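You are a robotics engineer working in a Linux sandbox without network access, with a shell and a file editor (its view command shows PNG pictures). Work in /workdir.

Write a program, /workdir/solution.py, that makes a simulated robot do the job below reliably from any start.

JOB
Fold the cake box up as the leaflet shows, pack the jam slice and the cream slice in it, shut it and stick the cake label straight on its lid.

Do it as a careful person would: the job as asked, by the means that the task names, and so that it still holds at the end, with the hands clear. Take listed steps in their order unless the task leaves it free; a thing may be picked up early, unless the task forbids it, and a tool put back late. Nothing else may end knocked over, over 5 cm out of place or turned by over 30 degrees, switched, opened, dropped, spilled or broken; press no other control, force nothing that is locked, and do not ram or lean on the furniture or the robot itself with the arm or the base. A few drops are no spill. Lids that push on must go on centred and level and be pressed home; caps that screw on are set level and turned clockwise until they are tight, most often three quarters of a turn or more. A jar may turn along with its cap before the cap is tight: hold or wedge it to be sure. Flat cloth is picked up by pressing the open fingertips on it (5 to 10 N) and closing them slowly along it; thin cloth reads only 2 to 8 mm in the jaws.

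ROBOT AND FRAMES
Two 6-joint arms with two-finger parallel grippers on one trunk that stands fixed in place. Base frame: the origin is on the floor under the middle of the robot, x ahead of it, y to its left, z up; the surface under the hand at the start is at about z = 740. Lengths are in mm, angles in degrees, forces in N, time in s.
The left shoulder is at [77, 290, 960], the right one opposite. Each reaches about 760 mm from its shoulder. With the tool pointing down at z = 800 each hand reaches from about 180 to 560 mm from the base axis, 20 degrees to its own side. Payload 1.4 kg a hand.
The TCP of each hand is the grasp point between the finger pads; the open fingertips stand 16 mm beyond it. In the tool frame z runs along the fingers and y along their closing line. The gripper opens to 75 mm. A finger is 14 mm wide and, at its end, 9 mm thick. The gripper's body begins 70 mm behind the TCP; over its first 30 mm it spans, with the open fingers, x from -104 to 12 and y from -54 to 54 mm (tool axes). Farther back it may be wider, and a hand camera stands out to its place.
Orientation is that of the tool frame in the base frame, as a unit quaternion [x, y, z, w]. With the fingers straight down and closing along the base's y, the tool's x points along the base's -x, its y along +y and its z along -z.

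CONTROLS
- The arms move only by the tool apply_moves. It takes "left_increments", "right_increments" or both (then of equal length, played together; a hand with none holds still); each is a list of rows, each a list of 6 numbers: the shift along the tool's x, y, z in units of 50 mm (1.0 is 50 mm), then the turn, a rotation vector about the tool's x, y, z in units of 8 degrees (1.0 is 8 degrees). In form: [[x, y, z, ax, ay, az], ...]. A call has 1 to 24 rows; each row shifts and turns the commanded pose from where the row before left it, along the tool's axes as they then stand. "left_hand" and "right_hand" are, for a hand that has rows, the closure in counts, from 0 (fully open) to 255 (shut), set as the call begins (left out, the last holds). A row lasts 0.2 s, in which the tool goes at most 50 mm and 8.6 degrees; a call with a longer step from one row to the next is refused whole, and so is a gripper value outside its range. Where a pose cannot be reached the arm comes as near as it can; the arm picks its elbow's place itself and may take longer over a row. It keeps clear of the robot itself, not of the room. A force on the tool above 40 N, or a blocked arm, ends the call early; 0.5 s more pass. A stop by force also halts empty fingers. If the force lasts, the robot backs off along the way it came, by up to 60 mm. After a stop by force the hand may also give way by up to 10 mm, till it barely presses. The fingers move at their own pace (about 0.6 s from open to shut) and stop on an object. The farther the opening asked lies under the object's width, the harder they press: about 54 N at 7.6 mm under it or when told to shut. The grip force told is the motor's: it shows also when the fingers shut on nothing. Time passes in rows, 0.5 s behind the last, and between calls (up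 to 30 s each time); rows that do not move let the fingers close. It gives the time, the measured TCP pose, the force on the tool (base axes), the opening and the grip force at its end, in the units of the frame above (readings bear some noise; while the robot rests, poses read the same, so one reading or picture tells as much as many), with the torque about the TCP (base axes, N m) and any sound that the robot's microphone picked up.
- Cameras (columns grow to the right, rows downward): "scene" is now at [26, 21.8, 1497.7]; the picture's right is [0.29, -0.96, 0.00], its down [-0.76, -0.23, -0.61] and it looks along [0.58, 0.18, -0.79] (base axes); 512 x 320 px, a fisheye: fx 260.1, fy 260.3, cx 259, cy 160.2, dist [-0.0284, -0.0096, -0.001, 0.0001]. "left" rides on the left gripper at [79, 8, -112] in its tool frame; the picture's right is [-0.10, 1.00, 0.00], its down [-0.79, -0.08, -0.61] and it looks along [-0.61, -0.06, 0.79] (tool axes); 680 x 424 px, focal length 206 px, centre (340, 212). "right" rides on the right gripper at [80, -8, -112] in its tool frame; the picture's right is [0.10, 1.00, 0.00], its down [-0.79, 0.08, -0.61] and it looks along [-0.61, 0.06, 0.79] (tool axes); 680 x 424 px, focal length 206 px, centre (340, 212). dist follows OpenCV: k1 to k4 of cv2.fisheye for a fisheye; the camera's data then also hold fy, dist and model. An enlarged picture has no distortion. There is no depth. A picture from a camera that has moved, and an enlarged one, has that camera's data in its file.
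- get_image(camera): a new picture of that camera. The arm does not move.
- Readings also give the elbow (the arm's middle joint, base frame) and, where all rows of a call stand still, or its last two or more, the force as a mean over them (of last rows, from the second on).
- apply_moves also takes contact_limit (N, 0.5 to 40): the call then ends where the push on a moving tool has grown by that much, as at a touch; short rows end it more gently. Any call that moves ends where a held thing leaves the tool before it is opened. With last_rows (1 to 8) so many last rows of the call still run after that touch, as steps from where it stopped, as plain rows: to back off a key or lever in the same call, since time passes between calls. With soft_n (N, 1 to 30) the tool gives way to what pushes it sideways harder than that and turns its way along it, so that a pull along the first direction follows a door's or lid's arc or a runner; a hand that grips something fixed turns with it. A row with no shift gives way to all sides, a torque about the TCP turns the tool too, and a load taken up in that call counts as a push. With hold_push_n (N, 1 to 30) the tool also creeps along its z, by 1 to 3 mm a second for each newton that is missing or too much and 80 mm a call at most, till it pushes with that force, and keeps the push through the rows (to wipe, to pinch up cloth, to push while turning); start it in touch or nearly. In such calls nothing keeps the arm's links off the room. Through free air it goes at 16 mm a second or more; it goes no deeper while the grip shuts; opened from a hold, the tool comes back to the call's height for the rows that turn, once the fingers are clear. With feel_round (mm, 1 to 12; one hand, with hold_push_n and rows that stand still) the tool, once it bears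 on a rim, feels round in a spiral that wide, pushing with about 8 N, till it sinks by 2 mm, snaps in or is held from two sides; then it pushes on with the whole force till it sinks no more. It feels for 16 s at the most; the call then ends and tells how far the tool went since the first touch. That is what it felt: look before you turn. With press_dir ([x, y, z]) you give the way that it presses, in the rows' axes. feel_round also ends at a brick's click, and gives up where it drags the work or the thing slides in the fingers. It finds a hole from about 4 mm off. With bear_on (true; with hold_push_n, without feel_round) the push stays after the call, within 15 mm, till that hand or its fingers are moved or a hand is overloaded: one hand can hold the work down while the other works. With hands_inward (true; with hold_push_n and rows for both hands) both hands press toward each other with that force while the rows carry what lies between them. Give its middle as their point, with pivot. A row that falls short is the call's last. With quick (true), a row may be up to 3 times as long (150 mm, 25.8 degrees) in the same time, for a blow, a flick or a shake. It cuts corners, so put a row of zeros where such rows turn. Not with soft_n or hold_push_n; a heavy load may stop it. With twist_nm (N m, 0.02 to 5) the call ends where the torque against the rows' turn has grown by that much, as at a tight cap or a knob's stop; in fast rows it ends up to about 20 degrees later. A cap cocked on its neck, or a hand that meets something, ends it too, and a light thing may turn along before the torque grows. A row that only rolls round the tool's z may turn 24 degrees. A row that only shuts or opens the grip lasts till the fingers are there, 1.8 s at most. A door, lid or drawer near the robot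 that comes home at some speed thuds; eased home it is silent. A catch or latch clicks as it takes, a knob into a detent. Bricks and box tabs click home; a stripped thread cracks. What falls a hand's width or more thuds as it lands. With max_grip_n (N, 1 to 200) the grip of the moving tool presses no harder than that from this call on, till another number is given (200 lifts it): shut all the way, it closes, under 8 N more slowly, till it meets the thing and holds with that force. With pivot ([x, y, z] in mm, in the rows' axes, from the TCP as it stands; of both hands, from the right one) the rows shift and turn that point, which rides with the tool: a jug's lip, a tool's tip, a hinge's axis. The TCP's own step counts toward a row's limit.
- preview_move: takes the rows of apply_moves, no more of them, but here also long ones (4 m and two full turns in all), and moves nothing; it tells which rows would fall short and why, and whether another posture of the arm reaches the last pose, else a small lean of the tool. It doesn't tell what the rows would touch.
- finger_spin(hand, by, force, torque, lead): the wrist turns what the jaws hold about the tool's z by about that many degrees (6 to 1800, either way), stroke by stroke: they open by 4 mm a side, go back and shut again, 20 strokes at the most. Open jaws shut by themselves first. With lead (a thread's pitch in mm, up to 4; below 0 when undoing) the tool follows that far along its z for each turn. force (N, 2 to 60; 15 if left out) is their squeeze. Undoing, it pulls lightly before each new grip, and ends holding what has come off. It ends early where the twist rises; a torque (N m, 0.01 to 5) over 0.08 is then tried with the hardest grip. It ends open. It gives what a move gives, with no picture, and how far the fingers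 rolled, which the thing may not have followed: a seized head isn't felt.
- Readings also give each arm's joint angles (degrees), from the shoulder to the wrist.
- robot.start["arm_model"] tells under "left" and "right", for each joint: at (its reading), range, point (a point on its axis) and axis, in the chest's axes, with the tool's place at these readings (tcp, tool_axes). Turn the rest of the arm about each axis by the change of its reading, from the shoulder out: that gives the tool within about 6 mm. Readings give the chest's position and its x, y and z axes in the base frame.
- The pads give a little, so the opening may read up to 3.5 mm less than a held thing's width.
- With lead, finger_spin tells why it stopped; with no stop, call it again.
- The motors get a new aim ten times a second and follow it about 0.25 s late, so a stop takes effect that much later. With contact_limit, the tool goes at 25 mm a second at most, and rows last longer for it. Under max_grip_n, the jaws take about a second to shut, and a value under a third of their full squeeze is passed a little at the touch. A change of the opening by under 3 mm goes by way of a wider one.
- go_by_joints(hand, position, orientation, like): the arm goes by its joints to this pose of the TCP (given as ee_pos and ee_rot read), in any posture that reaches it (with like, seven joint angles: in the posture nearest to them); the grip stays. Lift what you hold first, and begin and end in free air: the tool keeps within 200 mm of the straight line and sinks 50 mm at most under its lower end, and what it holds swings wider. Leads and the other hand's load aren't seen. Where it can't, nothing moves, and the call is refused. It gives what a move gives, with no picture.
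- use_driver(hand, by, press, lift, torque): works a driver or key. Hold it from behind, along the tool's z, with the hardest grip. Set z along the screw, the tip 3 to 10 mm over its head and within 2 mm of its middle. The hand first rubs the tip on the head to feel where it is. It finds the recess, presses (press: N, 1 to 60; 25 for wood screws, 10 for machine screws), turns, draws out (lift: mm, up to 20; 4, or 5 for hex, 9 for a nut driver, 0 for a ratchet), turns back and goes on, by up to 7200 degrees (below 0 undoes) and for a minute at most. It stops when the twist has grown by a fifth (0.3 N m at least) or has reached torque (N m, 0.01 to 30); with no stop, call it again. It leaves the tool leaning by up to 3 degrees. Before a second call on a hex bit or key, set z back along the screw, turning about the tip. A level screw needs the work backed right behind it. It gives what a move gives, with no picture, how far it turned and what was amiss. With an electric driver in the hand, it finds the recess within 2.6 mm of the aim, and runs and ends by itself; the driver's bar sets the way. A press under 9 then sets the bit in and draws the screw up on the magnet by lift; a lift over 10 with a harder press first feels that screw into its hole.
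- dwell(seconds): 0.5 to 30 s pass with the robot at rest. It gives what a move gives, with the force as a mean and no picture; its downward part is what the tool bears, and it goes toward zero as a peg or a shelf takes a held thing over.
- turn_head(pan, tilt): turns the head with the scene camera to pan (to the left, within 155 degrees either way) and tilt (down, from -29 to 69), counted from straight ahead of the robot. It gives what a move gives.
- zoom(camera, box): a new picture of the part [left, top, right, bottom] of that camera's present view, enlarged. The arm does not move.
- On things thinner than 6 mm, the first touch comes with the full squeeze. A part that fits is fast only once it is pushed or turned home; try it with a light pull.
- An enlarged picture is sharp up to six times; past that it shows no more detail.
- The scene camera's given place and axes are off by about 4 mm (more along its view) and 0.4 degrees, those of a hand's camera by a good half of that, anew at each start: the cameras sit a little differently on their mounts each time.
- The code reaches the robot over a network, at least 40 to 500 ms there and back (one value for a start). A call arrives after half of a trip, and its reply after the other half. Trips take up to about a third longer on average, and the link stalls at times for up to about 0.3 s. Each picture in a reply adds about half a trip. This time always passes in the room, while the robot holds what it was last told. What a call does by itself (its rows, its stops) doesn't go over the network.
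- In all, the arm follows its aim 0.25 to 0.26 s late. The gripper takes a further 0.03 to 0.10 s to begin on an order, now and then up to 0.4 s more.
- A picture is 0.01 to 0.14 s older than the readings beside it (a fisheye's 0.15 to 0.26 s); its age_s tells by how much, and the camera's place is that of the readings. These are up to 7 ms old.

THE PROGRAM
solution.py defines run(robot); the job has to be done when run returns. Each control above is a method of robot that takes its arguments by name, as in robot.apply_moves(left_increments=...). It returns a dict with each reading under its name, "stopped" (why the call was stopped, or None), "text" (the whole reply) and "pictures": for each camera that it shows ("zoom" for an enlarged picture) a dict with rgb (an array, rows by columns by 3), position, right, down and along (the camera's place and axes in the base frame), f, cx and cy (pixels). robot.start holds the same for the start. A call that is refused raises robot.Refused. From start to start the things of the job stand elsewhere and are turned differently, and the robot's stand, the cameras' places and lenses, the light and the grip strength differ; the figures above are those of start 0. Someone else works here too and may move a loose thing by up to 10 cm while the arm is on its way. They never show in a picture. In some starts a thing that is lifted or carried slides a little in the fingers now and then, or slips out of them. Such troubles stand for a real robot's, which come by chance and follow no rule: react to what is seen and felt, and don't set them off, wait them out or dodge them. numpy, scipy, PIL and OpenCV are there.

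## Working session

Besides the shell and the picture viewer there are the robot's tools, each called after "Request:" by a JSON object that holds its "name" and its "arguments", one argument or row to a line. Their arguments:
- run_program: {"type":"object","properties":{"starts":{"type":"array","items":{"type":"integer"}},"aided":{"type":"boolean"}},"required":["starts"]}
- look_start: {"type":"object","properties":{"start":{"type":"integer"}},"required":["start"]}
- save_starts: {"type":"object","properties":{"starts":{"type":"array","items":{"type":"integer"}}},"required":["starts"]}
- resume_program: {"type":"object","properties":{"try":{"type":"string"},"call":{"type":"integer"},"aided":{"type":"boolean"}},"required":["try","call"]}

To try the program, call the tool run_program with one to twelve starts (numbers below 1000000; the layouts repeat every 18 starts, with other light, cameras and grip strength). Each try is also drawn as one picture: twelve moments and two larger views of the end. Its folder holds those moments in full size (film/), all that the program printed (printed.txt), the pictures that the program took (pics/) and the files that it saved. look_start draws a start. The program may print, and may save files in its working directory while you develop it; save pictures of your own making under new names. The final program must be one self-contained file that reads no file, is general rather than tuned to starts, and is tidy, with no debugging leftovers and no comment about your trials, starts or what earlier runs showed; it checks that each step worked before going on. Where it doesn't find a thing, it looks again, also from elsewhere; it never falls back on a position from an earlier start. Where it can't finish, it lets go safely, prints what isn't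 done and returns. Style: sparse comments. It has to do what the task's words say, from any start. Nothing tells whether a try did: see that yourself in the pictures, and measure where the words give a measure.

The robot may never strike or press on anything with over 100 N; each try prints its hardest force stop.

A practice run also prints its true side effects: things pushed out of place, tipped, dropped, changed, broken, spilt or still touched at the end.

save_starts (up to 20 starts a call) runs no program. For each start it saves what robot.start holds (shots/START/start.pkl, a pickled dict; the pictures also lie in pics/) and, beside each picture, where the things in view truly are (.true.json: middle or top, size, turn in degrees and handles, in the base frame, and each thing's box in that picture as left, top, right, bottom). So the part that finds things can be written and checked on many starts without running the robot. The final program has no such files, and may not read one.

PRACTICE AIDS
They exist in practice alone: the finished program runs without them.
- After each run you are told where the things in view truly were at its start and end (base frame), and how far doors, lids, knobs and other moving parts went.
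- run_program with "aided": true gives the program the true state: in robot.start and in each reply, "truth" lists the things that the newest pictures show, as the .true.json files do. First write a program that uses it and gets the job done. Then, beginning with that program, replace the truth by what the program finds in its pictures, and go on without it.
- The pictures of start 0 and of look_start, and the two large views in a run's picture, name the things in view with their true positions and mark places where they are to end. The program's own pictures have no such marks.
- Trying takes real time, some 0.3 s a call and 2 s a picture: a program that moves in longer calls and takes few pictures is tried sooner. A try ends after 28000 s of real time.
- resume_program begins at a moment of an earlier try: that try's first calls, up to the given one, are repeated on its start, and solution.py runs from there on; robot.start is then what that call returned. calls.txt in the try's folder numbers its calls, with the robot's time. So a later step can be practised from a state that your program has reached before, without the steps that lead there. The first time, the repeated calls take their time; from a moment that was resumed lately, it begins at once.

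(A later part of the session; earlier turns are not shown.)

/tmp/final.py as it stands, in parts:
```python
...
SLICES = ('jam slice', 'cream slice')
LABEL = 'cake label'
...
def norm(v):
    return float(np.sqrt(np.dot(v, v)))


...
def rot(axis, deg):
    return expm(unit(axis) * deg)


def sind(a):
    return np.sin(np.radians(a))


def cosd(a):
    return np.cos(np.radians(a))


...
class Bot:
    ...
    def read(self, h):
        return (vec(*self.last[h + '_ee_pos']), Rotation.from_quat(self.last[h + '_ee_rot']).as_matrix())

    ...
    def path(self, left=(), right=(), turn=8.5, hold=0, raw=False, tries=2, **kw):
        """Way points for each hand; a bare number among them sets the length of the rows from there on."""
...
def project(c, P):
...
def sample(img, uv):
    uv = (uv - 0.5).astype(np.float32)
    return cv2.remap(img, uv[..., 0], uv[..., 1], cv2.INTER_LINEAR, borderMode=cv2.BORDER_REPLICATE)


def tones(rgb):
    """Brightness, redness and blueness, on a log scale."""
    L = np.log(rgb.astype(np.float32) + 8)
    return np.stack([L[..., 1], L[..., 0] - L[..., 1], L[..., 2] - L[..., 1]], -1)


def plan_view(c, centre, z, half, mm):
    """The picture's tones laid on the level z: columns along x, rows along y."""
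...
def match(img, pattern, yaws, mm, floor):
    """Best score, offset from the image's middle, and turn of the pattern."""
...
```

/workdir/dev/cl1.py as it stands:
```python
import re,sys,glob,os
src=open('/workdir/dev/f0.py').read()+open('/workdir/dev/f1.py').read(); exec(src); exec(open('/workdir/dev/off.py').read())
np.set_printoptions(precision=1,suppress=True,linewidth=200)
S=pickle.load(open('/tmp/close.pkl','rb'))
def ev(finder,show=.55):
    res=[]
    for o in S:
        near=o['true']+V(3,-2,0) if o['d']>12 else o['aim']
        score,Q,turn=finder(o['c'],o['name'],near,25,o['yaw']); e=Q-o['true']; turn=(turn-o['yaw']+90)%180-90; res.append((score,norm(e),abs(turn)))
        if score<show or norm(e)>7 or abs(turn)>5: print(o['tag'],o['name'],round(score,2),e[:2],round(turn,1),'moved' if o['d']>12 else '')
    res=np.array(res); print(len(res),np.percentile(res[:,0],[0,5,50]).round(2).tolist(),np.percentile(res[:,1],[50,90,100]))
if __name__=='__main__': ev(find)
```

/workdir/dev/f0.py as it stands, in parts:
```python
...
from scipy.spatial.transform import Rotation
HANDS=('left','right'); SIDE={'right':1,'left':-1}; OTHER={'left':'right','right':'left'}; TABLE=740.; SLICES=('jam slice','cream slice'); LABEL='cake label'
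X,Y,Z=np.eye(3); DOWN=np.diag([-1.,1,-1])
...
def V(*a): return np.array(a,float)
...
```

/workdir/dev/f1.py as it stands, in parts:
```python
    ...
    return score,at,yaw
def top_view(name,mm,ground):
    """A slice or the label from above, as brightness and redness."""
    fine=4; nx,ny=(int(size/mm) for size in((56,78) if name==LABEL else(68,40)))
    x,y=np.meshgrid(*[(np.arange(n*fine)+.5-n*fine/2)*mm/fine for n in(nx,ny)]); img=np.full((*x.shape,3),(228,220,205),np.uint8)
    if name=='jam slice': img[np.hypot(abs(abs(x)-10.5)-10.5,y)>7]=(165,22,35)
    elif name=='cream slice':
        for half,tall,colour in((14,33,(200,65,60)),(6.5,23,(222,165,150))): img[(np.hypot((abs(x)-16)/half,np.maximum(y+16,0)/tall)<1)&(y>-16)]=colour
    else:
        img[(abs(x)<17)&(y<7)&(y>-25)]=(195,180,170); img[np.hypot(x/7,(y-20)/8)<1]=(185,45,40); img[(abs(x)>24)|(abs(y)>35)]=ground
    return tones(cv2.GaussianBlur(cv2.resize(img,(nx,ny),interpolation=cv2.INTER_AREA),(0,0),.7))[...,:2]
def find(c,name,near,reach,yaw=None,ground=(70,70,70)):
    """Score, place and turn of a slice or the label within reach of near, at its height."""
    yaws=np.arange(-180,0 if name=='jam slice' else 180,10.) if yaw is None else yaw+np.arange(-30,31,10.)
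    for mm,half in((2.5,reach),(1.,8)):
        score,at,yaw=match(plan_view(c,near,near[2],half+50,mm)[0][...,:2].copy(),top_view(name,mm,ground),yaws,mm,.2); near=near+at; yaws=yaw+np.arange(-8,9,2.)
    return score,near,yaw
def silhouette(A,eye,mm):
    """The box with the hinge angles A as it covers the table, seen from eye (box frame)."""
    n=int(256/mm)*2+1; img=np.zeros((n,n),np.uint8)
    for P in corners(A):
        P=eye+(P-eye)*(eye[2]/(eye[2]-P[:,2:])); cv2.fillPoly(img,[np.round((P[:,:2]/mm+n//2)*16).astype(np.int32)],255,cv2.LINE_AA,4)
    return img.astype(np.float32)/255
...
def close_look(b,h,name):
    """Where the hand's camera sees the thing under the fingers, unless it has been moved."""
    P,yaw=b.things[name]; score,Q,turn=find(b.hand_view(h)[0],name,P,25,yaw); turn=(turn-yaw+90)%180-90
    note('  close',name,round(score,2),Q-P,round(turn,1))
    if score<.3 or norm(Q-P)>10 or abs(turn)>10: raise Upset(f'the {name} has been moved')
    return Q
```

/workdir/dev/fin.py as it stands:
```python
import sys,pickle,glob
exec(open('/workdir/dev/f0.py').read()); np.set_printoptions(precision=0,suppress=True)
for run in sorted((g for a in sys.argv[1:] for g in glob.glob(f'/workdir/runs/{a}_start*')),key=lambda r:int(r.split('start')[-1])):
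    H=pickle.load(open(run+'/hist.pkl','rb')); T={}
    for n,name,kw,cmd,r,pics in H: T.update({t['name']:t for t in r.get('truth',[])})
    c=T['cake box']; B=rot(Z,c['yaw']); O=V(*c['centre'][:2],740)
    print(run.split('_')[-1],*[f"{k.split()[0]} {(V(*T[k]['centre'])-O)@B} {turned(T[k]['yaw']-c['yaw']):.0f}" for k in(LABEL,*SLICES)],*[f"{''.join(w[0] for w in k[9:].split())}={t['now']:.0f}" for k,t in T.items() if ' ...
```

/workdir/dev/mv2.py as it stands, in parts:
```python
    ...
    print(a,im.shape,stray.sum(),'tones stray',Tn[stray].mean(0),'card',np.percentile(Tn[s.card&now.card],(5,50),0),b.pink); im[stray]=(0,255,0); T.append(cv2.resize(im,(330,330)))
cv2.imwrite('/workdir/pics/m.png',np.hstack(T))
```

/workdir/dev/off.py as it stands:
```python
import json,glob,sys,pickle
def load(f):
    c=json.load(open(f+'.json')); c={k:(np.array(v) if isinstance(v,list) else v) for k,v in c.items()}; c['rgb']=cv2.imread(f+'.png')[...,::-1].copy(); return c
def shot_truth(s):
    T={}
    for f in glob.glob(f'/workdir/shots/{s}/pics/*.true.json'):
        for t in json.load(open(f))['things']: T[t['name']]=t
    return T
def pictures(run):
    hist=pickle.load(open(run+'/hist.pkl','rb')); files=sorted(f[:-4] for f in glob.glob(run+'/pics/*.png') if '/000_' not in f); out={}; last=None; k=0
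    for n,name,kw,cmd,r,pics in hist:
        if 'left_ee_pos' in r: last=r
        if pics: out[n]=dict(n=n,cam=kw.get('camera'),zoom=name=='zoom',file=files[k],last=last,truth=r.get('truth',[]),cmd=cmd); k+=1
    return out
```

```bash
cd /workdir; cat > dev/cl2.py <<'E'
exec(open('/workdir/dev/cl1.py').read().replace("__name__=='__main__'",'False'))
T=[]
for o in S:
    if o['tag'] in('074_start14:43','074_start7:32','080_start11:43','089_start6:51','087_start12:384','089_start11:403','090_start101:51','090_start107:387','084_start3:51','090_start106:38'):
        g=np.arange(-70,70,.5); P=o['true']+np.stack(np.broadcast_arrays(g,g[:,None],0),-1)@rot(Z,o['yaw']).T; im=sample(o['c']['rgb'],project(o['c'],P)); red=np.clip(tones(im)[...,1]*110+60,0,255).astype(np.uint8)
        im=np.vstack([np.clip(im[...,::-1]*1.5,0,255).astype(np.uint8),np.dstack([red]*3)]); cv2.putText(im,o['tag'],(4,16),0,.5,(0,255,255),1); T.append(im)
cv2.imwrite('/workdir/pics/m.png',np.vstack([np.hstack(T[:5]),np.hstack(T[5:])]))
E
OMP_NUM_THREADS=1 python3 dev/cl2.py
```

```text
(no output)
```

View /workdir/pics/m.png

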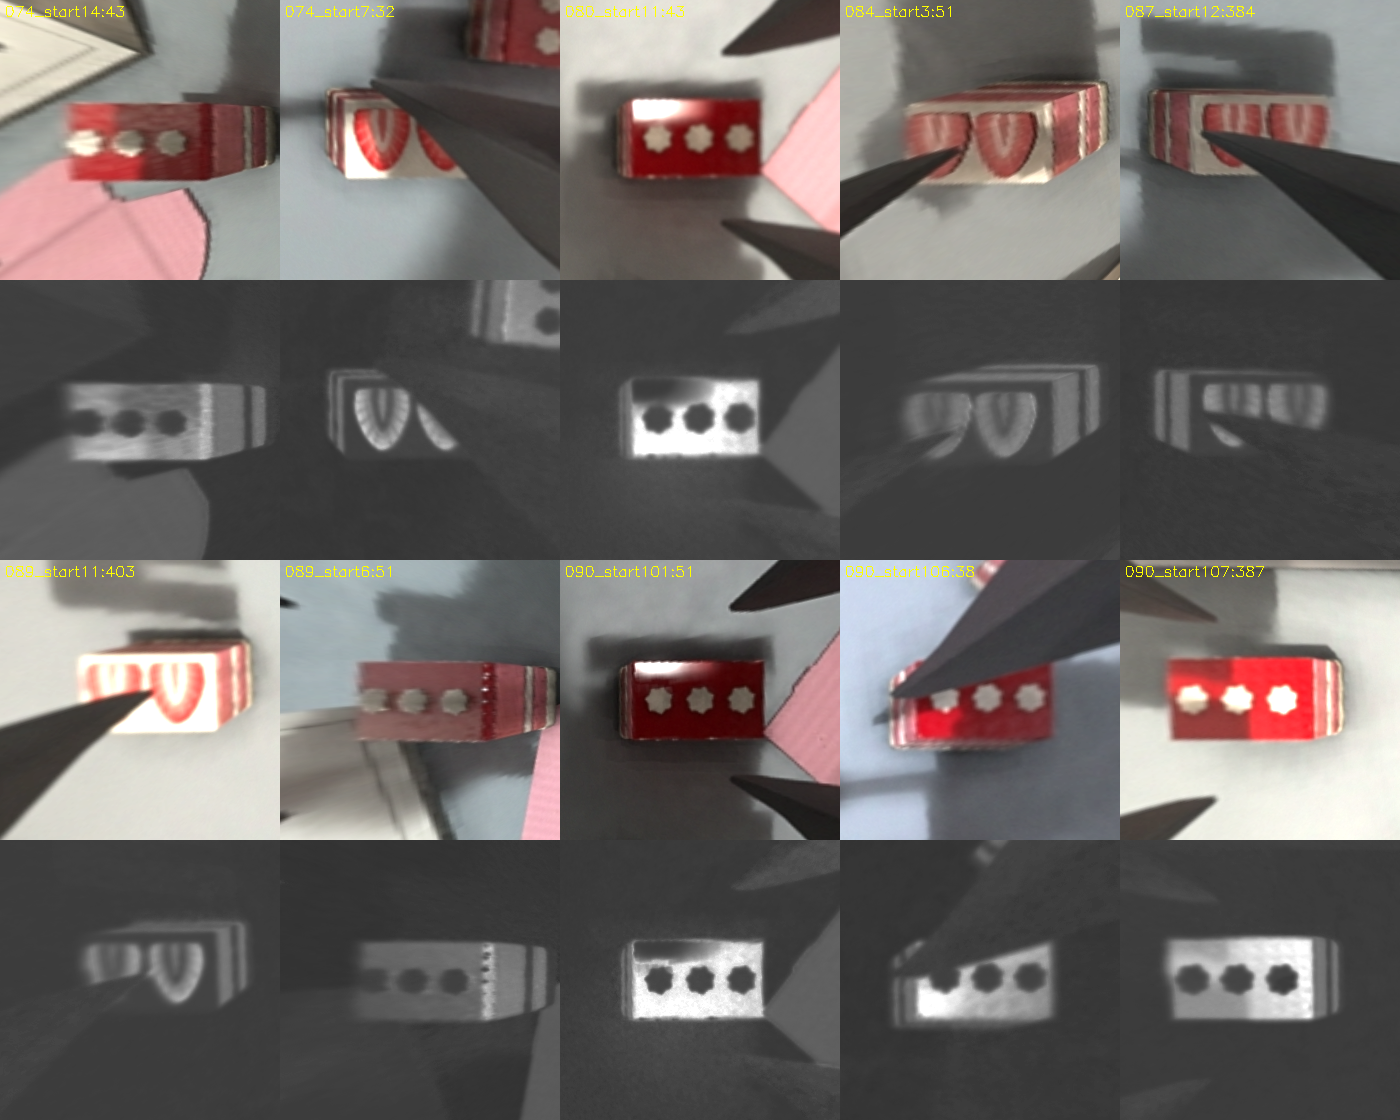

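```bash
cd /workdir; cat > dev/cl3.py <<'E'
exec(open('/workdir/dev/cl1.py').read().replace("__name__=='__main__'",'False'))
def tv(name,mm,size):
    fine=4; nx,ny=(int(s/mm) for s in size)
    x,y=np.meshgrid(*[(np.arange(n*fine)+.5-n*fine/2)*mm/fine for n in(nx,ny)]); img=np.full((*x.shape,3),(228,220,205),np.uint8)
    if name=='jam slice': img[np.hypot(abs(abs(x)-10.5)-10.5,y)>7]=(165,22,35)
    elif name=='cream slice':
        for half,tall,colour in((14,33,(200,65,60)),(6.5,23,(222,165,150))): img[(np.hypot((abs(x)-16)/half,np.maximum(y+16,0)/tall)<1)&(y>-16)]=colour
    img[(abs(x)>35)|(abs(y)>20.5)]=150
    return tones(cv2.GaussianBlur(cv2.resize(img,(nx,ny),interpolation=cv2.INTER_AREA),(0,0),.7))[...,:2]
def mk(size,top,floor,bw=0):
    def prep(T): return np.dstack([T[...,0]*bw,np.clip(T[...,1],-.2,top)]).astype(np.float32)
    def f(c,name,near,reach,yaw):
        yaws=yaw+np.arange(-30,31,10.)
        for mm,half in((2.5,reach),(1.,8)):
            score,at,yaw=match(prep(plan_view(c,near,near[2],half+50,mm)[0]),prep(tv(name,mm,size)),yaws,mm,floor); near=near+at; yaws=yaw+np.arange(-8,9,2.)
        return score,near,yaw
    return f
for a in(((68,54),.6,.05),((68,54),.9,.1),((80,54),.6,.05),((68,54),3,.1)):
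    print(a); ev(mk(*a),.6)
E
OMP_NUM_THREADS=1 python3 dev/cl3.py
```

```text
((68, 54), 0.6, 0.05)
090_start106:38 jam slice 0.58 [1.1 3.1] -0.7 moved
090_start107:377 jam slice 0.56 [10.3  1.8] -0.6 moved
090_start107:387 jam slice 0.91 [11.   0.7] -0.2 
090_start107:397 jam slice 0.91 [10.4  1. ] -0.5 
287 [0.56, 0.73, 0.89] [ 1.9  4.  11. ]
((68, 54), 0.9, 0.1)
087_start12:384 cream slice 0.57 [ 2.4 -3.2] -1.7 moved
090_start106:38 jam slice 0.58 [1.4 2.8] -0.1 moved
090_start107:377 jam slice 0.56 [9.9 1.9] -1.0 moved
090_start107:387 jam slice 0.88 [10.9  0.6] -0.4 
090_start107:397 jam slice 0.89 [10.3  0.9] -0.6 
287 [0.56, 0.71, 0.87] [ 1.9  3.9 10.9]
((80, 54), 0.6, 0.05)
077_start14:43 jam slice 0.67 [-7.2 14.4] -2.4 
082_start6:43 jam slice 0.68 [-14.3  -6.2] 0.2 
084_start6:51 jam slice 0.68 [-14.6  -6.9] 0.5 
089_start6:51 jam slice 0.66 [-15.2  -6.7] 0.7 
090_start106:38 jam slice 0.58 [0.8 2.5] -0.2 moved
090_start107:377 jam slice 0.54 [-9.6  1.7] 1.1 moved
090_start107:387 jam slice 0.83 [10.8  0.6] -0.4 
090_start107:397 jam slice 0.83 [10.1  1. ] -0.7 
287 [0.54, 0.68, 0.87] [ 2.2  4.1 16.5]
((68, 54), 3, 0.1)
087_start12:384 cream slice 0.57 [ 2.4 -3.2] -1.7 moved
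090_start106:38 jam slice 0.55 [1.4 2.7] 0.9 moved
090_start107:377 jam slice 0.55 [10.1  1.9] -1.2 moved
090_start107:387 jam slice 0.83 [10.8  0.5] -0.6 
090_start107:397 jam slice 0.83 [10.2  0.8] -0.6 
287 [0.55, 0.69, 0.86] [ 1.9  3.9 10.9]
```

```bash
cd /workdir; grep -h "FOUND" runs/08[4-9]_start*/log.txt runs/090_start*/log.txt | awk '{print $3,int($5*20)/20}' | sort | uniq -c | awk '{printf "%s:%s(%s) ",$2,$3,$1}'; echo; cat > dev/cl4.py <<'E'
exec(open('/workdir/dev/cl3.py').read().split('for a in(((68')[0])
f=mk((68,54),.6,.05); rng=np.random.default_rng(0); bad=0; ok=0; n=0
for o in S[::2]:
  for k in range(3):
    d=rng.uniform(10,100); a=rng.uniform(0,360); near=o['true']+V(cosd(a),sind(a),0)*d; y0=o['yaw']+rng.choice([0,rng.uniform(-40,40)])
    score,Q,turn=f(o['c'],o['name'],near,25,y0); turn=(turn-y0+90)%180-90; n+=1
    if score>.5 and norm(Q-near)<20 and abs(turn)<10:
        if norm(Q-o['true'])>8: bad+=1; print(o['tag'],o['name'],round(score,2),round(d),Q-o['true'])
        else: ok+=1
print(n,ok,bad)
E
OMP_NUM_THREADS=1 python3 dev/cl4.py
```

```text
cake:0.1(1) cake:0.15(6) cake:0.2(2) cake:0.25(7) cake:0.3(2) cake:0.35(6) cake:0.75(13) cake:0.8(85) cake:0.85(5) cream:0.7(3) cream:0.75(48) cream:0.8(150) jam:0.5(2) jam:0.55(2) jam:0.6(1) jam:0.65(1) jam:0.7(2) jam:0.75(19) jam:0.8(161) jam:0.85(28) 
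077_start7:32 cream slice 0.56 51 [-32.6   3.9   0. ]
432 31 1
```

```bash
cd /workdir; tail -32 runs/090_start117/log.txt | cut -c1-170; echo; tail -42 runs/090_start106/log.txt | head -30 | cut -c1-170
```

```text
474 735 [1. 2.] fw=86 bw=84 l=85 tf=90 llw=96 rlw=98 | 350 -1 -90.0  [ 40 -10  61] [ 0 -1 -2]
475 736 [1. 3.] fw=86 bw=84 l=95 tf=83 llw=96 rlw=98 | 349 -1 -90.0  [ 40 -12  52] [-1 -1 -3]
476 737 home fw=86 bw=85 l=98 tf=81 llw=96 rlw=98 | 349 -2 -90.0  [ 41 -13  50] [ 0 -1 -4]
477 740 shut fw=86? bw=85 l=98 tf=81 llw=96 rlw=98 | 349 -2 -90.0  [ 38 -10 119] [-2  1  3]
480 LOOK q0.95 [-0.3  0.8] -0.1  fw86+10 tf81-5 rlw98-10 riw89-4 llw96-8
483 753 pressed fw=86 bw=85 l=98 tf=81 | 349 -2 -90.0  [ 28 -13  47] [ 0  0 -7]
484 755 58 fw=86 bw=86 l=96 tf=83 | 349 -2 -90.0  [ 28 -13  47] [ 1  1 -6]
485 756 49 fw=86 bw=88 l=95 tf=84 | 350 -2 -90.0  [ 28 -14  47] [-1  3 -5]
486 758 44 fw=86 bw=88 l=95 tf=84 | 350 -2 -90.0  [ 28 -13  47] [-1  2 -6]
487 759 39 fw=86 bw=88 l=94 tf=85 | 350 -2 -90.0  [ 29 -14  47] [-1  2 -6]
488 761 50 fw=86 bw=88 l=94 tf=85 | 352 -3 -89.0  [ 30 -11  47] [ 1 -1 -6]
489 763 62 fw=86 bw=88 l=94 tf=85 | 354 -4 -88.0  [29 -6 51] [ 1 -2  1]
490 765 left fw=86 bw=88 l=94 tf=85 | 354 -4 -88.0  [ 27  -6 117] [-2  0  2]
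492 LOOK q0.95 [ 0.4 -0. ] 0.4  tf85-4 rlw98-10 riw89-4 llw96-8
== lay_label
494 LOOK q0.93 [0.2 0.5] 0.4  tf85-4 rlw98-10 riw89-4 llw96-8
495 FOUND cake label 0.84 [ 411.2 -346.   815. ] -123 [-0.2  0. ] -0.3
  close cake label 0.76 [1.1 0.7 0. ] 0.1
  sunk 4.2
  [506] ['stopped in row 7 (right hand): the held thing left the tool; the commanded pose is now the measured one']
  sunk 10.0 38.2
  held 28.0 0.99
  held 29.0 1.0
513 LOOK q0.94 [0.  0.5] 0.4  tf85-4 rlw98-10 riw89-4 llw96-8
515 STRAY 0
519 797 lay fw=86 bw=88 l=94 tf=85 | 354 -4 -88.0  [ 21 -29  54] [-2  3  1]
  label 0.61 [20.9 -3.4 54. ] -5.0
== press_label
527 LOOK q0.95 [-0.1  0.4] 0.4  tf85-4 rlw98-10 riw89-4 llw96-8
  label 0.75 [21.4 -0.9 54. ] -5.0
540 LOOK q0.94 [-0.1  0.4] 0.4  tf85-4 rlw98-10 riw89-4 llw96-8
  label 0.75 [21.3 -1.1 54. ] -4.9

476 732 [5. 4.] fw=86 bw=85 l=86 tf=90 llw=92 rlw=99 | 382 4 -91.0  [40 -8 72] [-1  1 -1]
477 733 [4. 4.] fw=86 bw=85 l=87 tf=90 llw=92 rlw=99 | 382 4 -91.0  [ 40 -10  61] [-3  5 -1]
479 735 [2. 5.] fw=86 bw=85 l=97 tf=82 llw=92 rlw=99 | 382 4 -91.0  [ 40 -11  53] [ 0  0 -2]
480 737 home fw=86 bw=85 l=97 tf=81 llw=92 rlw=99 | 382 4 -91.0  [ 39 -12  52] [-1  1 -4]
481 739 shut fw=86? bw=85 l=97 tf=82 llw=92 rlw=99 | 382 4 -91.0  [ 37 -11 120] [0 0 2]
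484 LOOK q0.96 [-0.5 -0.1] -0.3  tf82-4 rlw99-11 llw92-4 lwt91+5
487 753 pressed fw=86 bw=85 l=97 tf=81 | 382 4 -91.0  [ 27 -11  50] [-1  2 -7]
488 755 58 fw=86 bw=88 l=95 tf=84 | 383 3 -91.0  [ 28 -10  51] [-2  3 -7]
489 757 49 fw=86 bw=89 l=93 tf=86 | 384 3 -90.0  [ 28 -10  50] [-2  2 -8]
490 759 44 fw=86 bw=90 l=93 tf=86 | 384 3 -90.0  [ 28 -11  50] [-2  3 -7]
491 761 39 fw=88 bw=91 l=92 tf=88 | 385 3 -90.0  [ 28 -12  50] [-1  2 -8]
492 762 50 fw=88 bw=91 l=92 tf=88 | 387 3 -89.0  [ 28 -10  50] [ 0  0 -8]
493 765 62 fw=88 bw=91 l=92 tf=88 | 389 2 -88.0  [29 -5 52] [ 0 -1  1]
494 766 left fw=88 bw=91 l=92 tf=88 | 389 2 -88.0  [ 27  -6 118] [ 2 -1  1]
496 LOOK q0.96 [-1.1 -0.5] -0.1  tf88-4 rlw99-11 llw92-4 lwt91+4
== lay_label
498 LOOK q0.97 [-0.8 -0.5] -0.1  tf88-4 rlw99-11 llw92-4
499 FOUND cake label 0.83 [ 378.7 -335.7  815. ] -83 [-2.7  1. ] -0.2
  close cake label 0.77 [-0.1 -1.8  0. ] 0.1
  sunk 6.4
  [509] ['stopped in row 9 (right hand): the held thing left the tool; the commanded pose is now the measured one']
  sunk 10.2 38.6
  held -4.0 1.26
513 UPSET lay_label the label is not in the fingers
== lay_label
521 LOOK q0.96 [-1.  -0.5] -0.0  tf88-4 rlw99-11 llw92-4 lwt91+4
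522 FOUND cake label 0.83 [ 378.6 -335.7  815. ] -83 [-2.8  1. ] -0.5
  close cake label 0.76 [-0.1 -1.8  0. ] 0.4
  sunk 6.0
  [533] ['stopped in row 9 (right hand): the held thing left the tool; the commanded pose is now the measured one']
```

```bash
cd /workdir; python3 dev/mq.py 4 200 60 480 300 1.25 090/117:499,510,512,524 090/106:503,513,526,540 090/116:500,515,517,530; grep -E "held|left the tool|label|sunk" runs/090_start1{00,02,03,04,05,09,12,16}/log.txt | grep -v "==\|FOUND" | cut -c6-120 | head -90; cat dev/mq.py
```

```text
090_start100/log.txt:240 402 held fw=87 bw=74 | 363 40 -90.0  [-50 -48  27] [  1   6 -10]
090_start100/log.txt:  [276] ['stopped in row 4 (right hand): the held thing left the tool; the commanded pose is n
090_start100/log.txt:288 491 ear held fw=87 bw=64? rfe=89 rbe=89 row=89 rwt=77 riw=92 | 364 41 -89.0 3 [-113   55  
090_start100/log.txt:310 528 held fw=88 bw=87 | 374 39 -87.0  [ 46 -52  25] [-1  4 -9]
090_start100/log.txt:  [345] ['stopped in row 4 (left hand): the held thing left the tool; the commanded pose is no
090_start100/log.txt:  [347] ['stopped in row 4 (left hand): the held thing left the tool; the commanded pose is no
090_start100/log.txt:  [349] ['stopped in row 3 (left hand): the held thing left the tool; the commanded pose is no
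090_start100/log.txt:421 691 held fw=88 bw=84 | 355 45 -88.0  [ 41 -42  31] [-1  2 -5]
090_start100/log.txt:  close cake label 0.77 [ 0.4 -1.6  0. ] 0.2
090_start100/log.txt:  sunk 4.6
090_start100/log.txt:  [513] ['stopped in row 8 (right hand): the held thing left the tool; the commanded pose is n
090_start100/log.txt:  sunk 10.9 38.6
090_start100/log.txt:  held 19.0 1.06
090_start100/log.txt:  held 19.0 1.04
090_start100/log.txt:  label 0.65 [21.9  0.2 54. ] -0.7
090_start100/log.txt:  label 0.77 [22.   0.8 54. ] -0.8
090_start100/log.txt:  label 0.76 [22.7  0.3 54. ] -0.5
090_start102/log.txt:238 386 held fw=87 bw=73 | 361 -12 -90.0  [-49 -50  26] [ 0  4 -9]
090_start102/log.txt:  [274] ['stopped in row 4 (right hand): the held thing left the tool; the commanded pose is n
090_start102/log.txt:286 471 ear held fw=84 bw=61? rfe=89 rbe=91 row=90 rwt=77 riw=90 | 362 -9 -89.0 3 [-113   55  
090_start102/log.txt:  [289] ['stopped in row 3 (right hand): the held thing left the tool; the commanded pose is n
090_start102/log.txt:310 507 held fw=88 bw=87 | 365 -11 -90.0  [ 46 -48  27] [ 0  1 -9]
090_start102/log.txt:  [346] ['stopped in row 4 (left hand): the held thing left the tool; the commanded pose is no
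090_start102/log.txt:418 664 held fw=89 bw=84 | 361 -23 -90.0  [-36 -40  32] [-2 -1 -4]
090_start102/log.txt:  close cake label 0.81 [ 1.2 -0.5  0. ] 1.0
090_start102/log.txt:  sunk 4.4
090_start102/log.txt:  sunk 9.5 38.5
090_start102/log.txt:  held 25.0 1.02
090_start102/log.txt:  held 26.0 1.04
090_start102/log.txt:  label 0.62 [21.4 -3.7 54. ] -1.1
090_start102/log.txt:  label 0.75 [21.4 -2.  54. ] -1.0
090_start102/log.txt:  label 0.75 [21.3 -1.9 54. ] -0.9
090_start103/log.txt:251 428 held fw=88 bw=73 | 393 -14 -90.0  [-50 -49  27] [  2   5 -11]
090_start103/log.txt:  [286] ['stopped in row 3 (right hand): the held thing left the tool; the commanded pose is n
090_start103/log.txt:299 517 ear held fw=84 bw=66? rfe=90 rbe=92 row=90 rwt=69 riw=98 | 395 -13 -88.0 3 [-116   52 
090_start103/log.txt:  [300] ['stopped in row 7 (right hand): the held thing left the tool; the commanded pose is n
090_start103/log.txt:323 555 held fw=87 bw=87 | 402 -16 -90.0  [ 46 -47  28] [ -1   6 -11]
090_start103/log.txt:  [358] ['stopped in row 4 (left hand): the held thing left the tool; the commanded pose is no
090_start103/log.txt:  [361] ['stopped in row 3 (left hand): the held thing left the tool; the commanded pose is no
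090_start103/log.txt:432 720 held fw=89 bw=85 | 378 -25 -90.0  [-42 -45  28] [ 0  0 -4]
090_start103/log.txt:  close cake label 0.81 [1.5 0.6 0. ] 0.2
090_start103/log.txt:  sunk 5.5
090_start103/log.txt:  [524] ['stopped in row 7 (right hand): the held thing left the tool; the commanded pose is n
090_start103/log.txt:  sunk 9.3 38.4
090_start103/log.txt:  held 27.0 0.97
090_start103/log.txt:  held 29.0 0.97
090_start103/log.txt:  label 0.67 [24.3 -3.  54. ] -0.6
090_start103/log.txt:  label 0.73 [23.9 -3.6 54. ] 0.4
090_start103/log.txt:  label 0.73 [24.2 -3.8 54. ] 0.7
090_start104/log.txt:238 418 held fw=87 bw=74 | 380 49 -90.0  [-48 -49  26] [-1  4 -9]
090_start104/log.txt:284 506 ear held fw=84 bw=64? rfe=90 rbe=91 row=90 rwt=76 riw=91 | 379 52 -89.0 1 [-111   54  
090_start104/log.txt:  [285] ['stopped in row 11 (right hand): the held thing left the tool; the commanded pose is 
090_start104/log.txt:308 545 held fw=87 bw=88 | 386 52 -91.0  [ 46 -48  28] [ -2   3 -11]
090_start104/log.txt:  [343] ['stopped in row 4 (left hand): the held thing left the tool; the commanded pose is no
090_start104/log.txt:  [346] ['stopped in row 3 (left hand): the held thing left the tool; the commanded pose is no
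090_start104/log.txt:417 713 held fw=88 bw=84 | 373 64 -91.0  [ 38 -40  33] [ 0  1 -5]
090_start104/log.txt:  close cake label 0.74 [2.2 0.8 0. ] -0.6
090_start104/log.txt:  sunk 1.1
090_start104/log.txt:  sunk 8.5 38.3
090_start104/log.txt:  sunk 9.9 38.4
090_start104/log.txt:  held 19.0 0.89
090_start104/log.txt:  held 20.0 0.87
090_start104/log.txt:  label 0.62 [22.9 -3.8 54. ] -0.5
090_start104/log.txt:  label 0.74 [22.1 -4.8 54. ] -0.9
090_start104/log.txt:  label 0.74 [22.  -5.2 54. ] -0.8
090_start105/log.txt:239 381 held fw=88 bw=71 | 391 -14 -90.0  [-51 -48  27] [  2   2 -11]
090_start105/log.txt:285 463 ear held fw=84 bw=60? rfe=89 rbe=89 row=89 rwt=78 riw=90 | 392 -13 -89.0 2 [-114   55 
090_start105/log.txt:306 495 held fw=87 bw=87 | 397 -12 -91.0  [ 48 -49  26] [-1  4 -9]
090_start105/log.txt:  [341] ['stopped in row 4 (left hand): the held thing left the tool; the commanded pose is no
090_start105/log.txt:  [343] ['stopped in row 4 (left hand): the held thing left the tool; the commanded pose is no
090_start105/log.txt:416 651 held fw=90 bw=85 | 383 -15 -90.0  [-38 -41  33] [ 0  0 -5]
090_start105/log.txt:  close cake label 0.8 [1.5 1.7 0. ] 1.0
090_start105/log.txt:  sunk 3.6
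090_start105/log.txt:  [506] ['stopped in row 6 (right hand): the held thing left the tool; the commanded pose is n
090_start105/log.txt:  sunk 9.6 38.2
090_start105/log.txt:  held 18.0 1.05
090_start105/log.txt:  held 18.0 1.03
090_start105/log.txt:  label 0.66 [23.8 -3.9 54. ] 1.2
090_start105/log.txt:  label 0.75 [23.2 -4.6 54. ] 0.5
090_start105/log.txt:  label 0.75 [22.9 -4.7 54. ] 0.6
090_start109/log.txt:227 437 held fw=87 bw=74 | 401 -10 -89.0  [-51 -44  27] [-1 -2 -9]
090_start109/log.txt:  [263] ['stopped in row 3 (right hand): the held thing left the tool; the commanded pose is n
090_start109/log.txt:275 536 ear held fw=84 bw=64? rfe=89 rbe=89 row=89 rwt=79 riw=89 | 402 -8 -88.0 3 [-113   52  
090_start109/log.txt:297 577 held fw=88 bw=87 | 409 -11 -89.0  [ 47 -47  26] [-2  4 -8]
090_start109/log.txt:  [332] ['stopped in row 4 (left hand): the held thing left the tool; the commanded pose is no
090_start109/log.txt:  [334] ['stopped in row 4 (left hand): the held thing left the tool; the commanded pose is no
090_start109/log.txt:  [336] ['stopped in row 3 (left hand): the held thing left the tool; the commanded pose is no
090_start109/log.txt:407 767 held fw=88 bw=85 | 389 -18 -89.0  [-40 -41  32] [ 0  0 -6]
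090_start109/log.txt:  close cake label 0.79 [-1.5  0.2  0. ] 0.4
090_start109/log.txt:  sunk 7.0
# cropped montage: python3 dev/mq.py cols x0 y0 x1 y1 scale RUN/START:n,n ...
import sys,pickle,cv2,numpy as np
exec(open('/workdir/dev/off.py').read())
cols,x0,y0,x1,y1=map(int,sys.argv[1:6]); k=float(sys.argv[6]); T=[]
for a in sys.argv[7:]:
    r,ns=a.split(':'); P=pictures('/workdir/runs/'+r.replace('/','_start'))
    for n in map(int,ns.split(',')):
        n=max(k for k in P if k<=n); im=cv2.resize(cv2.imread(P[n]['file']+'.png')[y0:y1,x0:x1],None,fx=k,fy=k,interpolation=cv2.INTER_CUBIC); cv2.putText(im,f'{r} {n}',(4,16),0,.5,(0,255,255),1); T.append(im)
while len(T)%cols: T.append(T[0]*0)
cv2.imwrite('/workdir/pics/m.png',np.vstack([np.hstack(T[i:i+cols]) for i in range(0,len(T),cols)]))
```

View /workdir/pics/m.png

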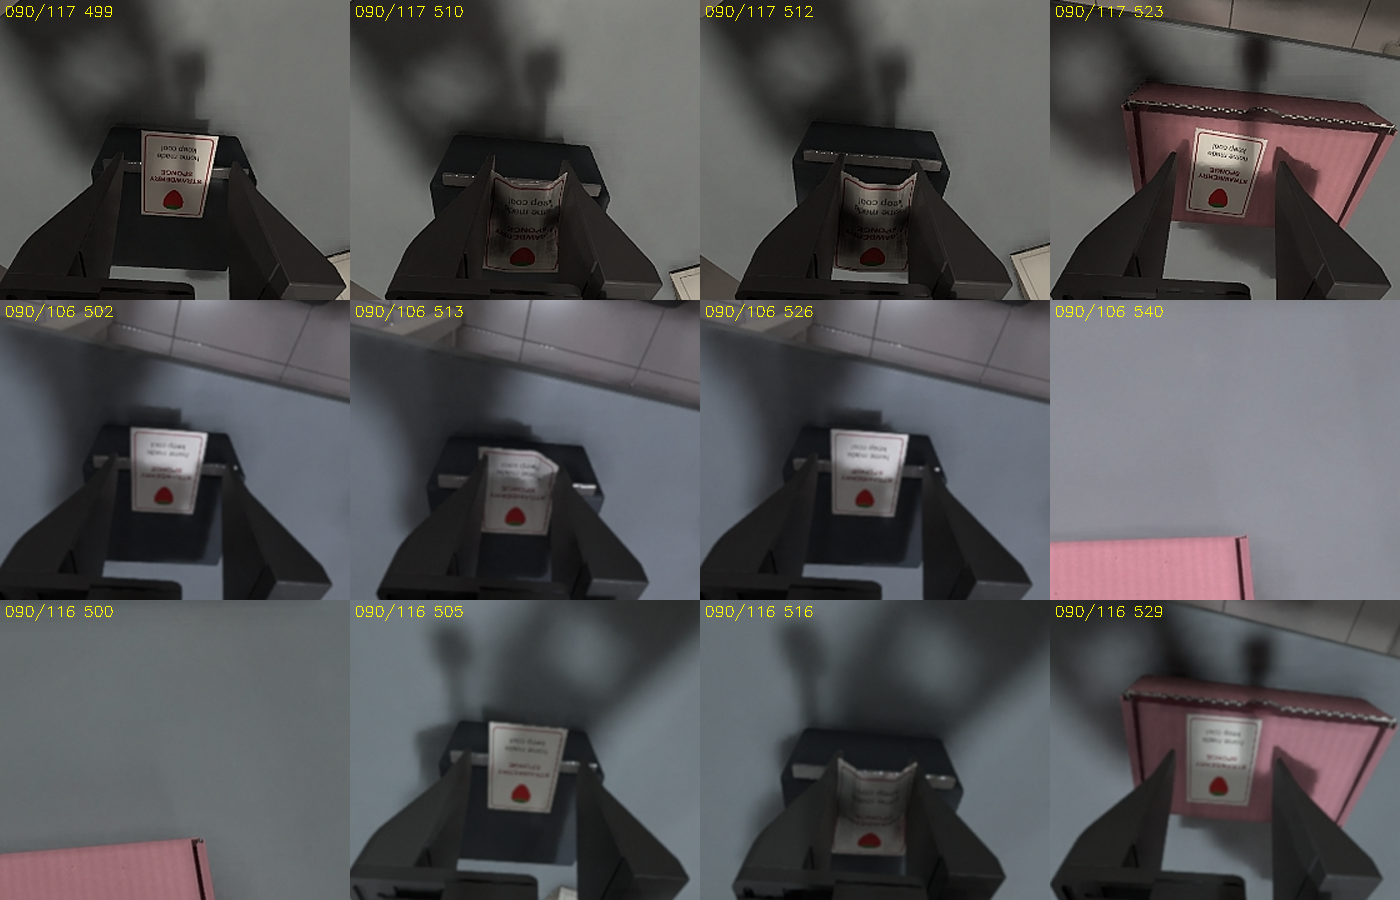

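```bash
cd /workdir; cat > /tmp/p.py <<'E'
import sys; sys.path.insert(0,'/workdir/dev'); from ed import Ed
with Ed('f1.py') as e:
    e.sub("def top_view(name,mm,ground):","def top_view(name,mm,ground,border):")
    e.sub("if name==LABEL else(68,40)))","if name==LABEL else(68,40+2*border)))")
    e.sub("    else:\n        img[(abs(x)<17)&(y<7)&(y>-25)]=(195,180,170); img[np.hypot(x/7,(y-20)/8)<1]=(185,45,40); img[(abs(x)>24)|(abs(y)>35)]=ground\n",
          "    else: img[(abs(x)<17)&(y<7)&(y>-25)]=(195,180,170); img[np.hypot(x/7,(y-20)/8)<1]=(185,45,40)\n    img[(abs(x)>24)|(abs(y)>35) if name==LABEL else abs(y)>20.5]=ground\n")
    e.sub("(0,0),.7))[...,:2]\n","(0,0),.7))\n")
    e.cut("def find(c,name","def silhouette",'''def find(c,name,near,reach,yaw=None,ground=(70,70,70),close=False):
    """Score, place and turn of a slice or the label within reach of near, at its height."""
    def layers(T):
        '# close to, glare and the shadow of the hand spoil the brightness'
        return np.clip(T[...,1:2],-.2,.6) if close else T[...,:2].copy()
    yaws=np.arange(-180,0 if name=='jam slice' else 180,10.) if yaw is None else yaw+np.arange(-30,31,10.)
    for mm,half in((2.5,reach),(1.,8)):
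        view=plan_view(c,near,near[2],half+50,mm)[0]; pattern=top_view(name,mm,ground,7 if close else 0)
        score,at,yaw=match(layers(view),layers(pattern),yaws,mm,.05 if close else .2); near=near+at; yaws=yaw+np.arange(-8,9,2.)
    return score,near,yaw
''')
    e.sub('"""A slice or the label from above, as brightness and redness."""','"""The tones of a slice or the label from above."""')
    e.sub("name,P,25,yaw); turn","name,P,25,yaw,close=name in SLICES); turn")
    e.sub("if score<.3 or norm(Q-P)>10 or","if score<.58 or norm(Q-P)>20 or")
E
python3 /tmp/p.py; sed -i 's/^if __name__.*/if __name__=="__main__": ev(lambda *a:find(*a,close=True),.68)/' dev/cl1.py; OMP_NUM_THREADS=1 python3 dev/cl1.py; grep -E -A3 "FOUND jam slice 0.[56]" runs/08[4-9]_start*/log.txt runs/090_start*/log.txt | cut -c1-150; cat x.sh; cat dev/e62.py; for r in 087 088 089; do python3 dev/fin.py $r | awk '{print $1,$2,$3,$4,$5,$6,$7}' | tr '\n' ';'; done
```

```text
080_start11:43 jam slice 0.68 [-0.2  1.8] -0.8 
081_start11:43 jam slice 0.68 [-0.4  1.8] -0.7 
087_start12:384 cream slice 0.64 [ 2.3 -3.2] -1.7 moved
090_start106:38 jam slice 0.58 [1.3 3. ] -0.6 moved
090_start107:377 jam slice 0.57 [10.3  1.8] -0.5 moved
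090_start107:387 jam slice 0.91 [11.   0.6] -0.2 
090_start107:397 jam slice 0.91 [10.4  1. ] -0.6 
287 [0.57, 0.72, 0.88] [ 1.9  4.  11. ]
runs/089_start16/log.txt:47 FOUND jam slice 0.61 [383.  463.2 767. ] -179 [ 1.1 -1.4] -0.2
runs/089_start16/log.txt-== make_room cream slice
runs/089_start16/log.txt-48 FOUND cream slice 0.79 [542.3 382.2 767. ] 15 [ 0.1 -0.9] -1.0
runs/089_start16/log.txt-== side_flap left -18
--
runs/089_start16/log.txt:348 FOUND jam slice 0.58 [382.4 463.4 767. ] -178 [ 0.5 -1.2] 1.2
runs/089_start16/log.txt:350 FOUND jam slice 0.58 [382.4 463.5 767. ] -178 [ 0.5 -1.1] 1.3
runs/089_start16/log.txt-354 FOUND jam slice 0.82 [383.4 461.8 767. ] -180 [ 1.5 -2.8] -0.8
runs/089_start16/log.txt-  in box [-448.   -13.3   27. ]
runs/089_start16/log.txt-  take jam slice [383.4 461.8 747. ] (np.float64(0.3751969978408738), 20)
--
runs/090_start106/log.txt:57 FOUND jam slice 0.65 [384.  467.5 767. ] -180 [ 0.8 -0.8] 0.1
runs/090_start106/log.txt-== make_room cream slice
runs/090_start106/log.txt-58 FOUND cream slice 0.82 [541.4 383.3 767. ] 15 [ 0.7 -0.9] -1.0
runs/090_start106/log.txt-== side_flap left -18
--
runs/090_start106/log.txt:364 FOUND jam slice 0.51 [383.8 467.2 767. ] -180 [ 0.6 -1.1] 0.0
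runs/090_start106/log.txt:366 FOUND jam slice 0.51 [383.7 467.  767. ] -181 [ 0.5 -1.3] -1.3
runs/090_start106/log.txt-370 FOUND jam slice 0.81 [386.  467.6 767. ] -180 [ 2.8 -0.7] -0.1
runs/090_start106/log.txt-  in box [-453.6  -10.7   27. ]
runs/090_start106/log.txt-  take jam slice [386.  467.6 747. ] (np.float64(0.22527926331011372), 20)
#!/bin/bash
cd /workdir; (cat dev/f0.py dev/f1.py dev/f2.py dev/f3.py dev/$1.py; echo PEEK=False; cat dev/dbg.py) > solution.py; python3 -m py_compile solution.py
def lab(b,h='right'):
    t=truth().get(LABEL)
    if not t: return None
    p,R=b.pose(h); return np.round((world(t['centre'])-p-R[:,2]*16)@R).astype(int),t['tilt'],round(b.at(h)[2]-815,1),round(b.gap(h),1),t['centre'][2]-815,t['yaw']
def fmt(x): return '?' if x is None else f'{x[0][0]},{x[0][1]},{x[0][2]} t{x[1]:.0f} z{x[2]} g{x[3]}'
def shot(b,h,tag):
    c=b.hand_view(h)[0]; x=lab(b); mark(b,'lab '+tag); return f'| {tag}@{D.n} '+fmt(x)
def run(robot):
    b=Bot(robot); calibrate(b); locate(b,LABEL); h='right'; rng=np.random.default_rng(int(abs(robot.start['left_ee_pos'][0])*10))
    variants=[('old',21),('slow',21),('slow',23.5),('deep',21)]; order=list(rng.permutation(len(variants)))
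    for k in order*3:
        kind,off=variants[k]; P,yaw=b.things[LABEL]; along=rot(Z,yaw)[:,1]; R=frame(-Z,-along); P=P-along*off
        b.go(h,tip(P+Z*35,R),tip(P+Z*25,R),gap=62,max_grip_n=200); b.settle(h,2); s,Q,turn=find(b.hand_view(h)[0],LABEL,b.things[LABEL][0],25,yaw)
        if not hasattr(b,'home'): b.home=Q; b.yaw=turn
        at=(Q-b.home)@rot(Z,b.yaw); out=[f'{kind}{off} at {at[0]:.0f},{at[1]:.0f},{turn-b.yaw:.0f}']
        if s<.5 or abs(at[1])>7: print('T',*out,'LOST'); break
        b.things[LABEL]=(Q,turn); along=rot(Z,turn)[:,1]; R=frame(-Z,-along); P=Q-along*(off+max(at[1],0))
        b.go(h,tip(P+Z*12,R),8,tip(P+Z*5,R)); b.settle(h,2)
        def depth(): return P[2]-b.at(h)[2]
        def log(): out.append(f'{depth():.1f}/{b.gap(h):.0f}')
        for _ in range(5):
            if depth()<3.2: b.nudge(h,-Z*min(4-depth(),6),4)
        log()
        if kind=='old':
            b.grip(h,50)
            for n in range(4):
                b.nudge(h,-Z*3-along*(n>0),1.2,gap=44,hold=1); log()
                if b.gap(h)<45.5 and depth()>6.5: break
            b.grip(h,38.5,rows=2)
        elif kind=='deep':
            b.grip(h,50)
            for n in range(5):
                b.nudge(h,-Z*3,1.2,gap=44,hold=1); log()
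                if b.gap(h)<45.5 and depth()>9: break
            b.grip(h,38.5,rows=2)
        else:
            b.grip(h,52); b.nudge(h,-Z*7,1,gap=38.5,max_grip_n=6,hold=1); log()
            for n in range(3):
                if depth()<8.5: b.nudge(h,-Z*2,1.2,hold=1); log()
            b.grip(h,38.5,rows=2)
        out+=[shot(b,h,'grip')]
        b.go(h,8,tip(P+Z*8,R),hold=1); out+=[shot(b,h,'8')]
        b.go(h,20,tip(P+Z*40,R),hold=1); out+=[shot(b,h,'40')]
        b.go(h,35,tip(P+Z*40+along*40,R),tip(P+Z*40,R)); out+=['| up',fmt(lab(b))]
        Rh=frame(-Z,-rot(Z,b.yaw)[:,1]); P=b.home+Rh@R.T@(P-Q); R=Rh; b.go(h,15,tip(P+Z*15,R),tip(P-Z*3,R)); b.settle(h,2); b.grip(h,48,rows=2); b.grip(h,58,rows=2); b.go(h,10,tip(P+Z*30,R)); b.call('get_image',camera=h); x=lab(b); out+=['| off',fmt(x)]
        print('T',*out)
        if x and x[4]>15: print('STUCK'); break
start0 cake [355. 84. 75.] -17 jam;start1 cake [34. -4. 52.] 0 jam;start2 cake [364. 44. 66.] -38 jam;start3 cake [331. 71. 0.] -16 jam;start4 cake [28. -4. 52.] -1 jam;start7 cake [384. -31. 75.] 24 jam;start8 cake [376. 102. 75.] 23 jam;start9 cake [24. 5. 52.] 0 jam;start11 cake [234. 198. 75.] 26 jam;start12 cake [321. 56. 75.] -10 jam;start13 cake [28. -3. 52.] 0 jam;start14 cake [32. -3. 52.] 0 jam;start0 cake [299. 249. 76.] 25 jam;start1 cake [382. -39. 0.] 20 jam;start2 cake [314. 31. 0.] -46 jam;start3 cake [331. 63. 76.] -19 jam;start4 cake [ 311. -138. 32.] -3;start5 cake [262. 148. 31.] 19 jam;start6 cake [ 345. -275. 0.] -24;start8 cake [318. 136. 75.] 28 jam;start9 cake [205. -73. 0.] -53 jam;start10 cake [ 117. -222. 0.] -78;start12 cake [300. 158. 75.] -1 jam;start13 cake [432. 94. 76.] 42 jam;start0 cake [22. -1. 52.] 0 jam;start2 cake [21. -2. 52.] 1 jam;start3 cake [23. -5. 52.] 0 jam;start5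 cake [23. -2. 52.] 0 jam;start6 cake [21. -2. 52.] 0 jam;start7 cake [24. -0. 52.] 0 jam;start10 cake [26. -2. 52.] 0 jam;start11 cake [26. -1. 52.] -1 jam;start12 cake [23. -1. 52.] -1 jam;start15 cake [24. 1. 52.] 0 jam;start16 cake [22. 1. 52.] 0 jam;start17 cake [24. -3. 52.] 1 jam;
```

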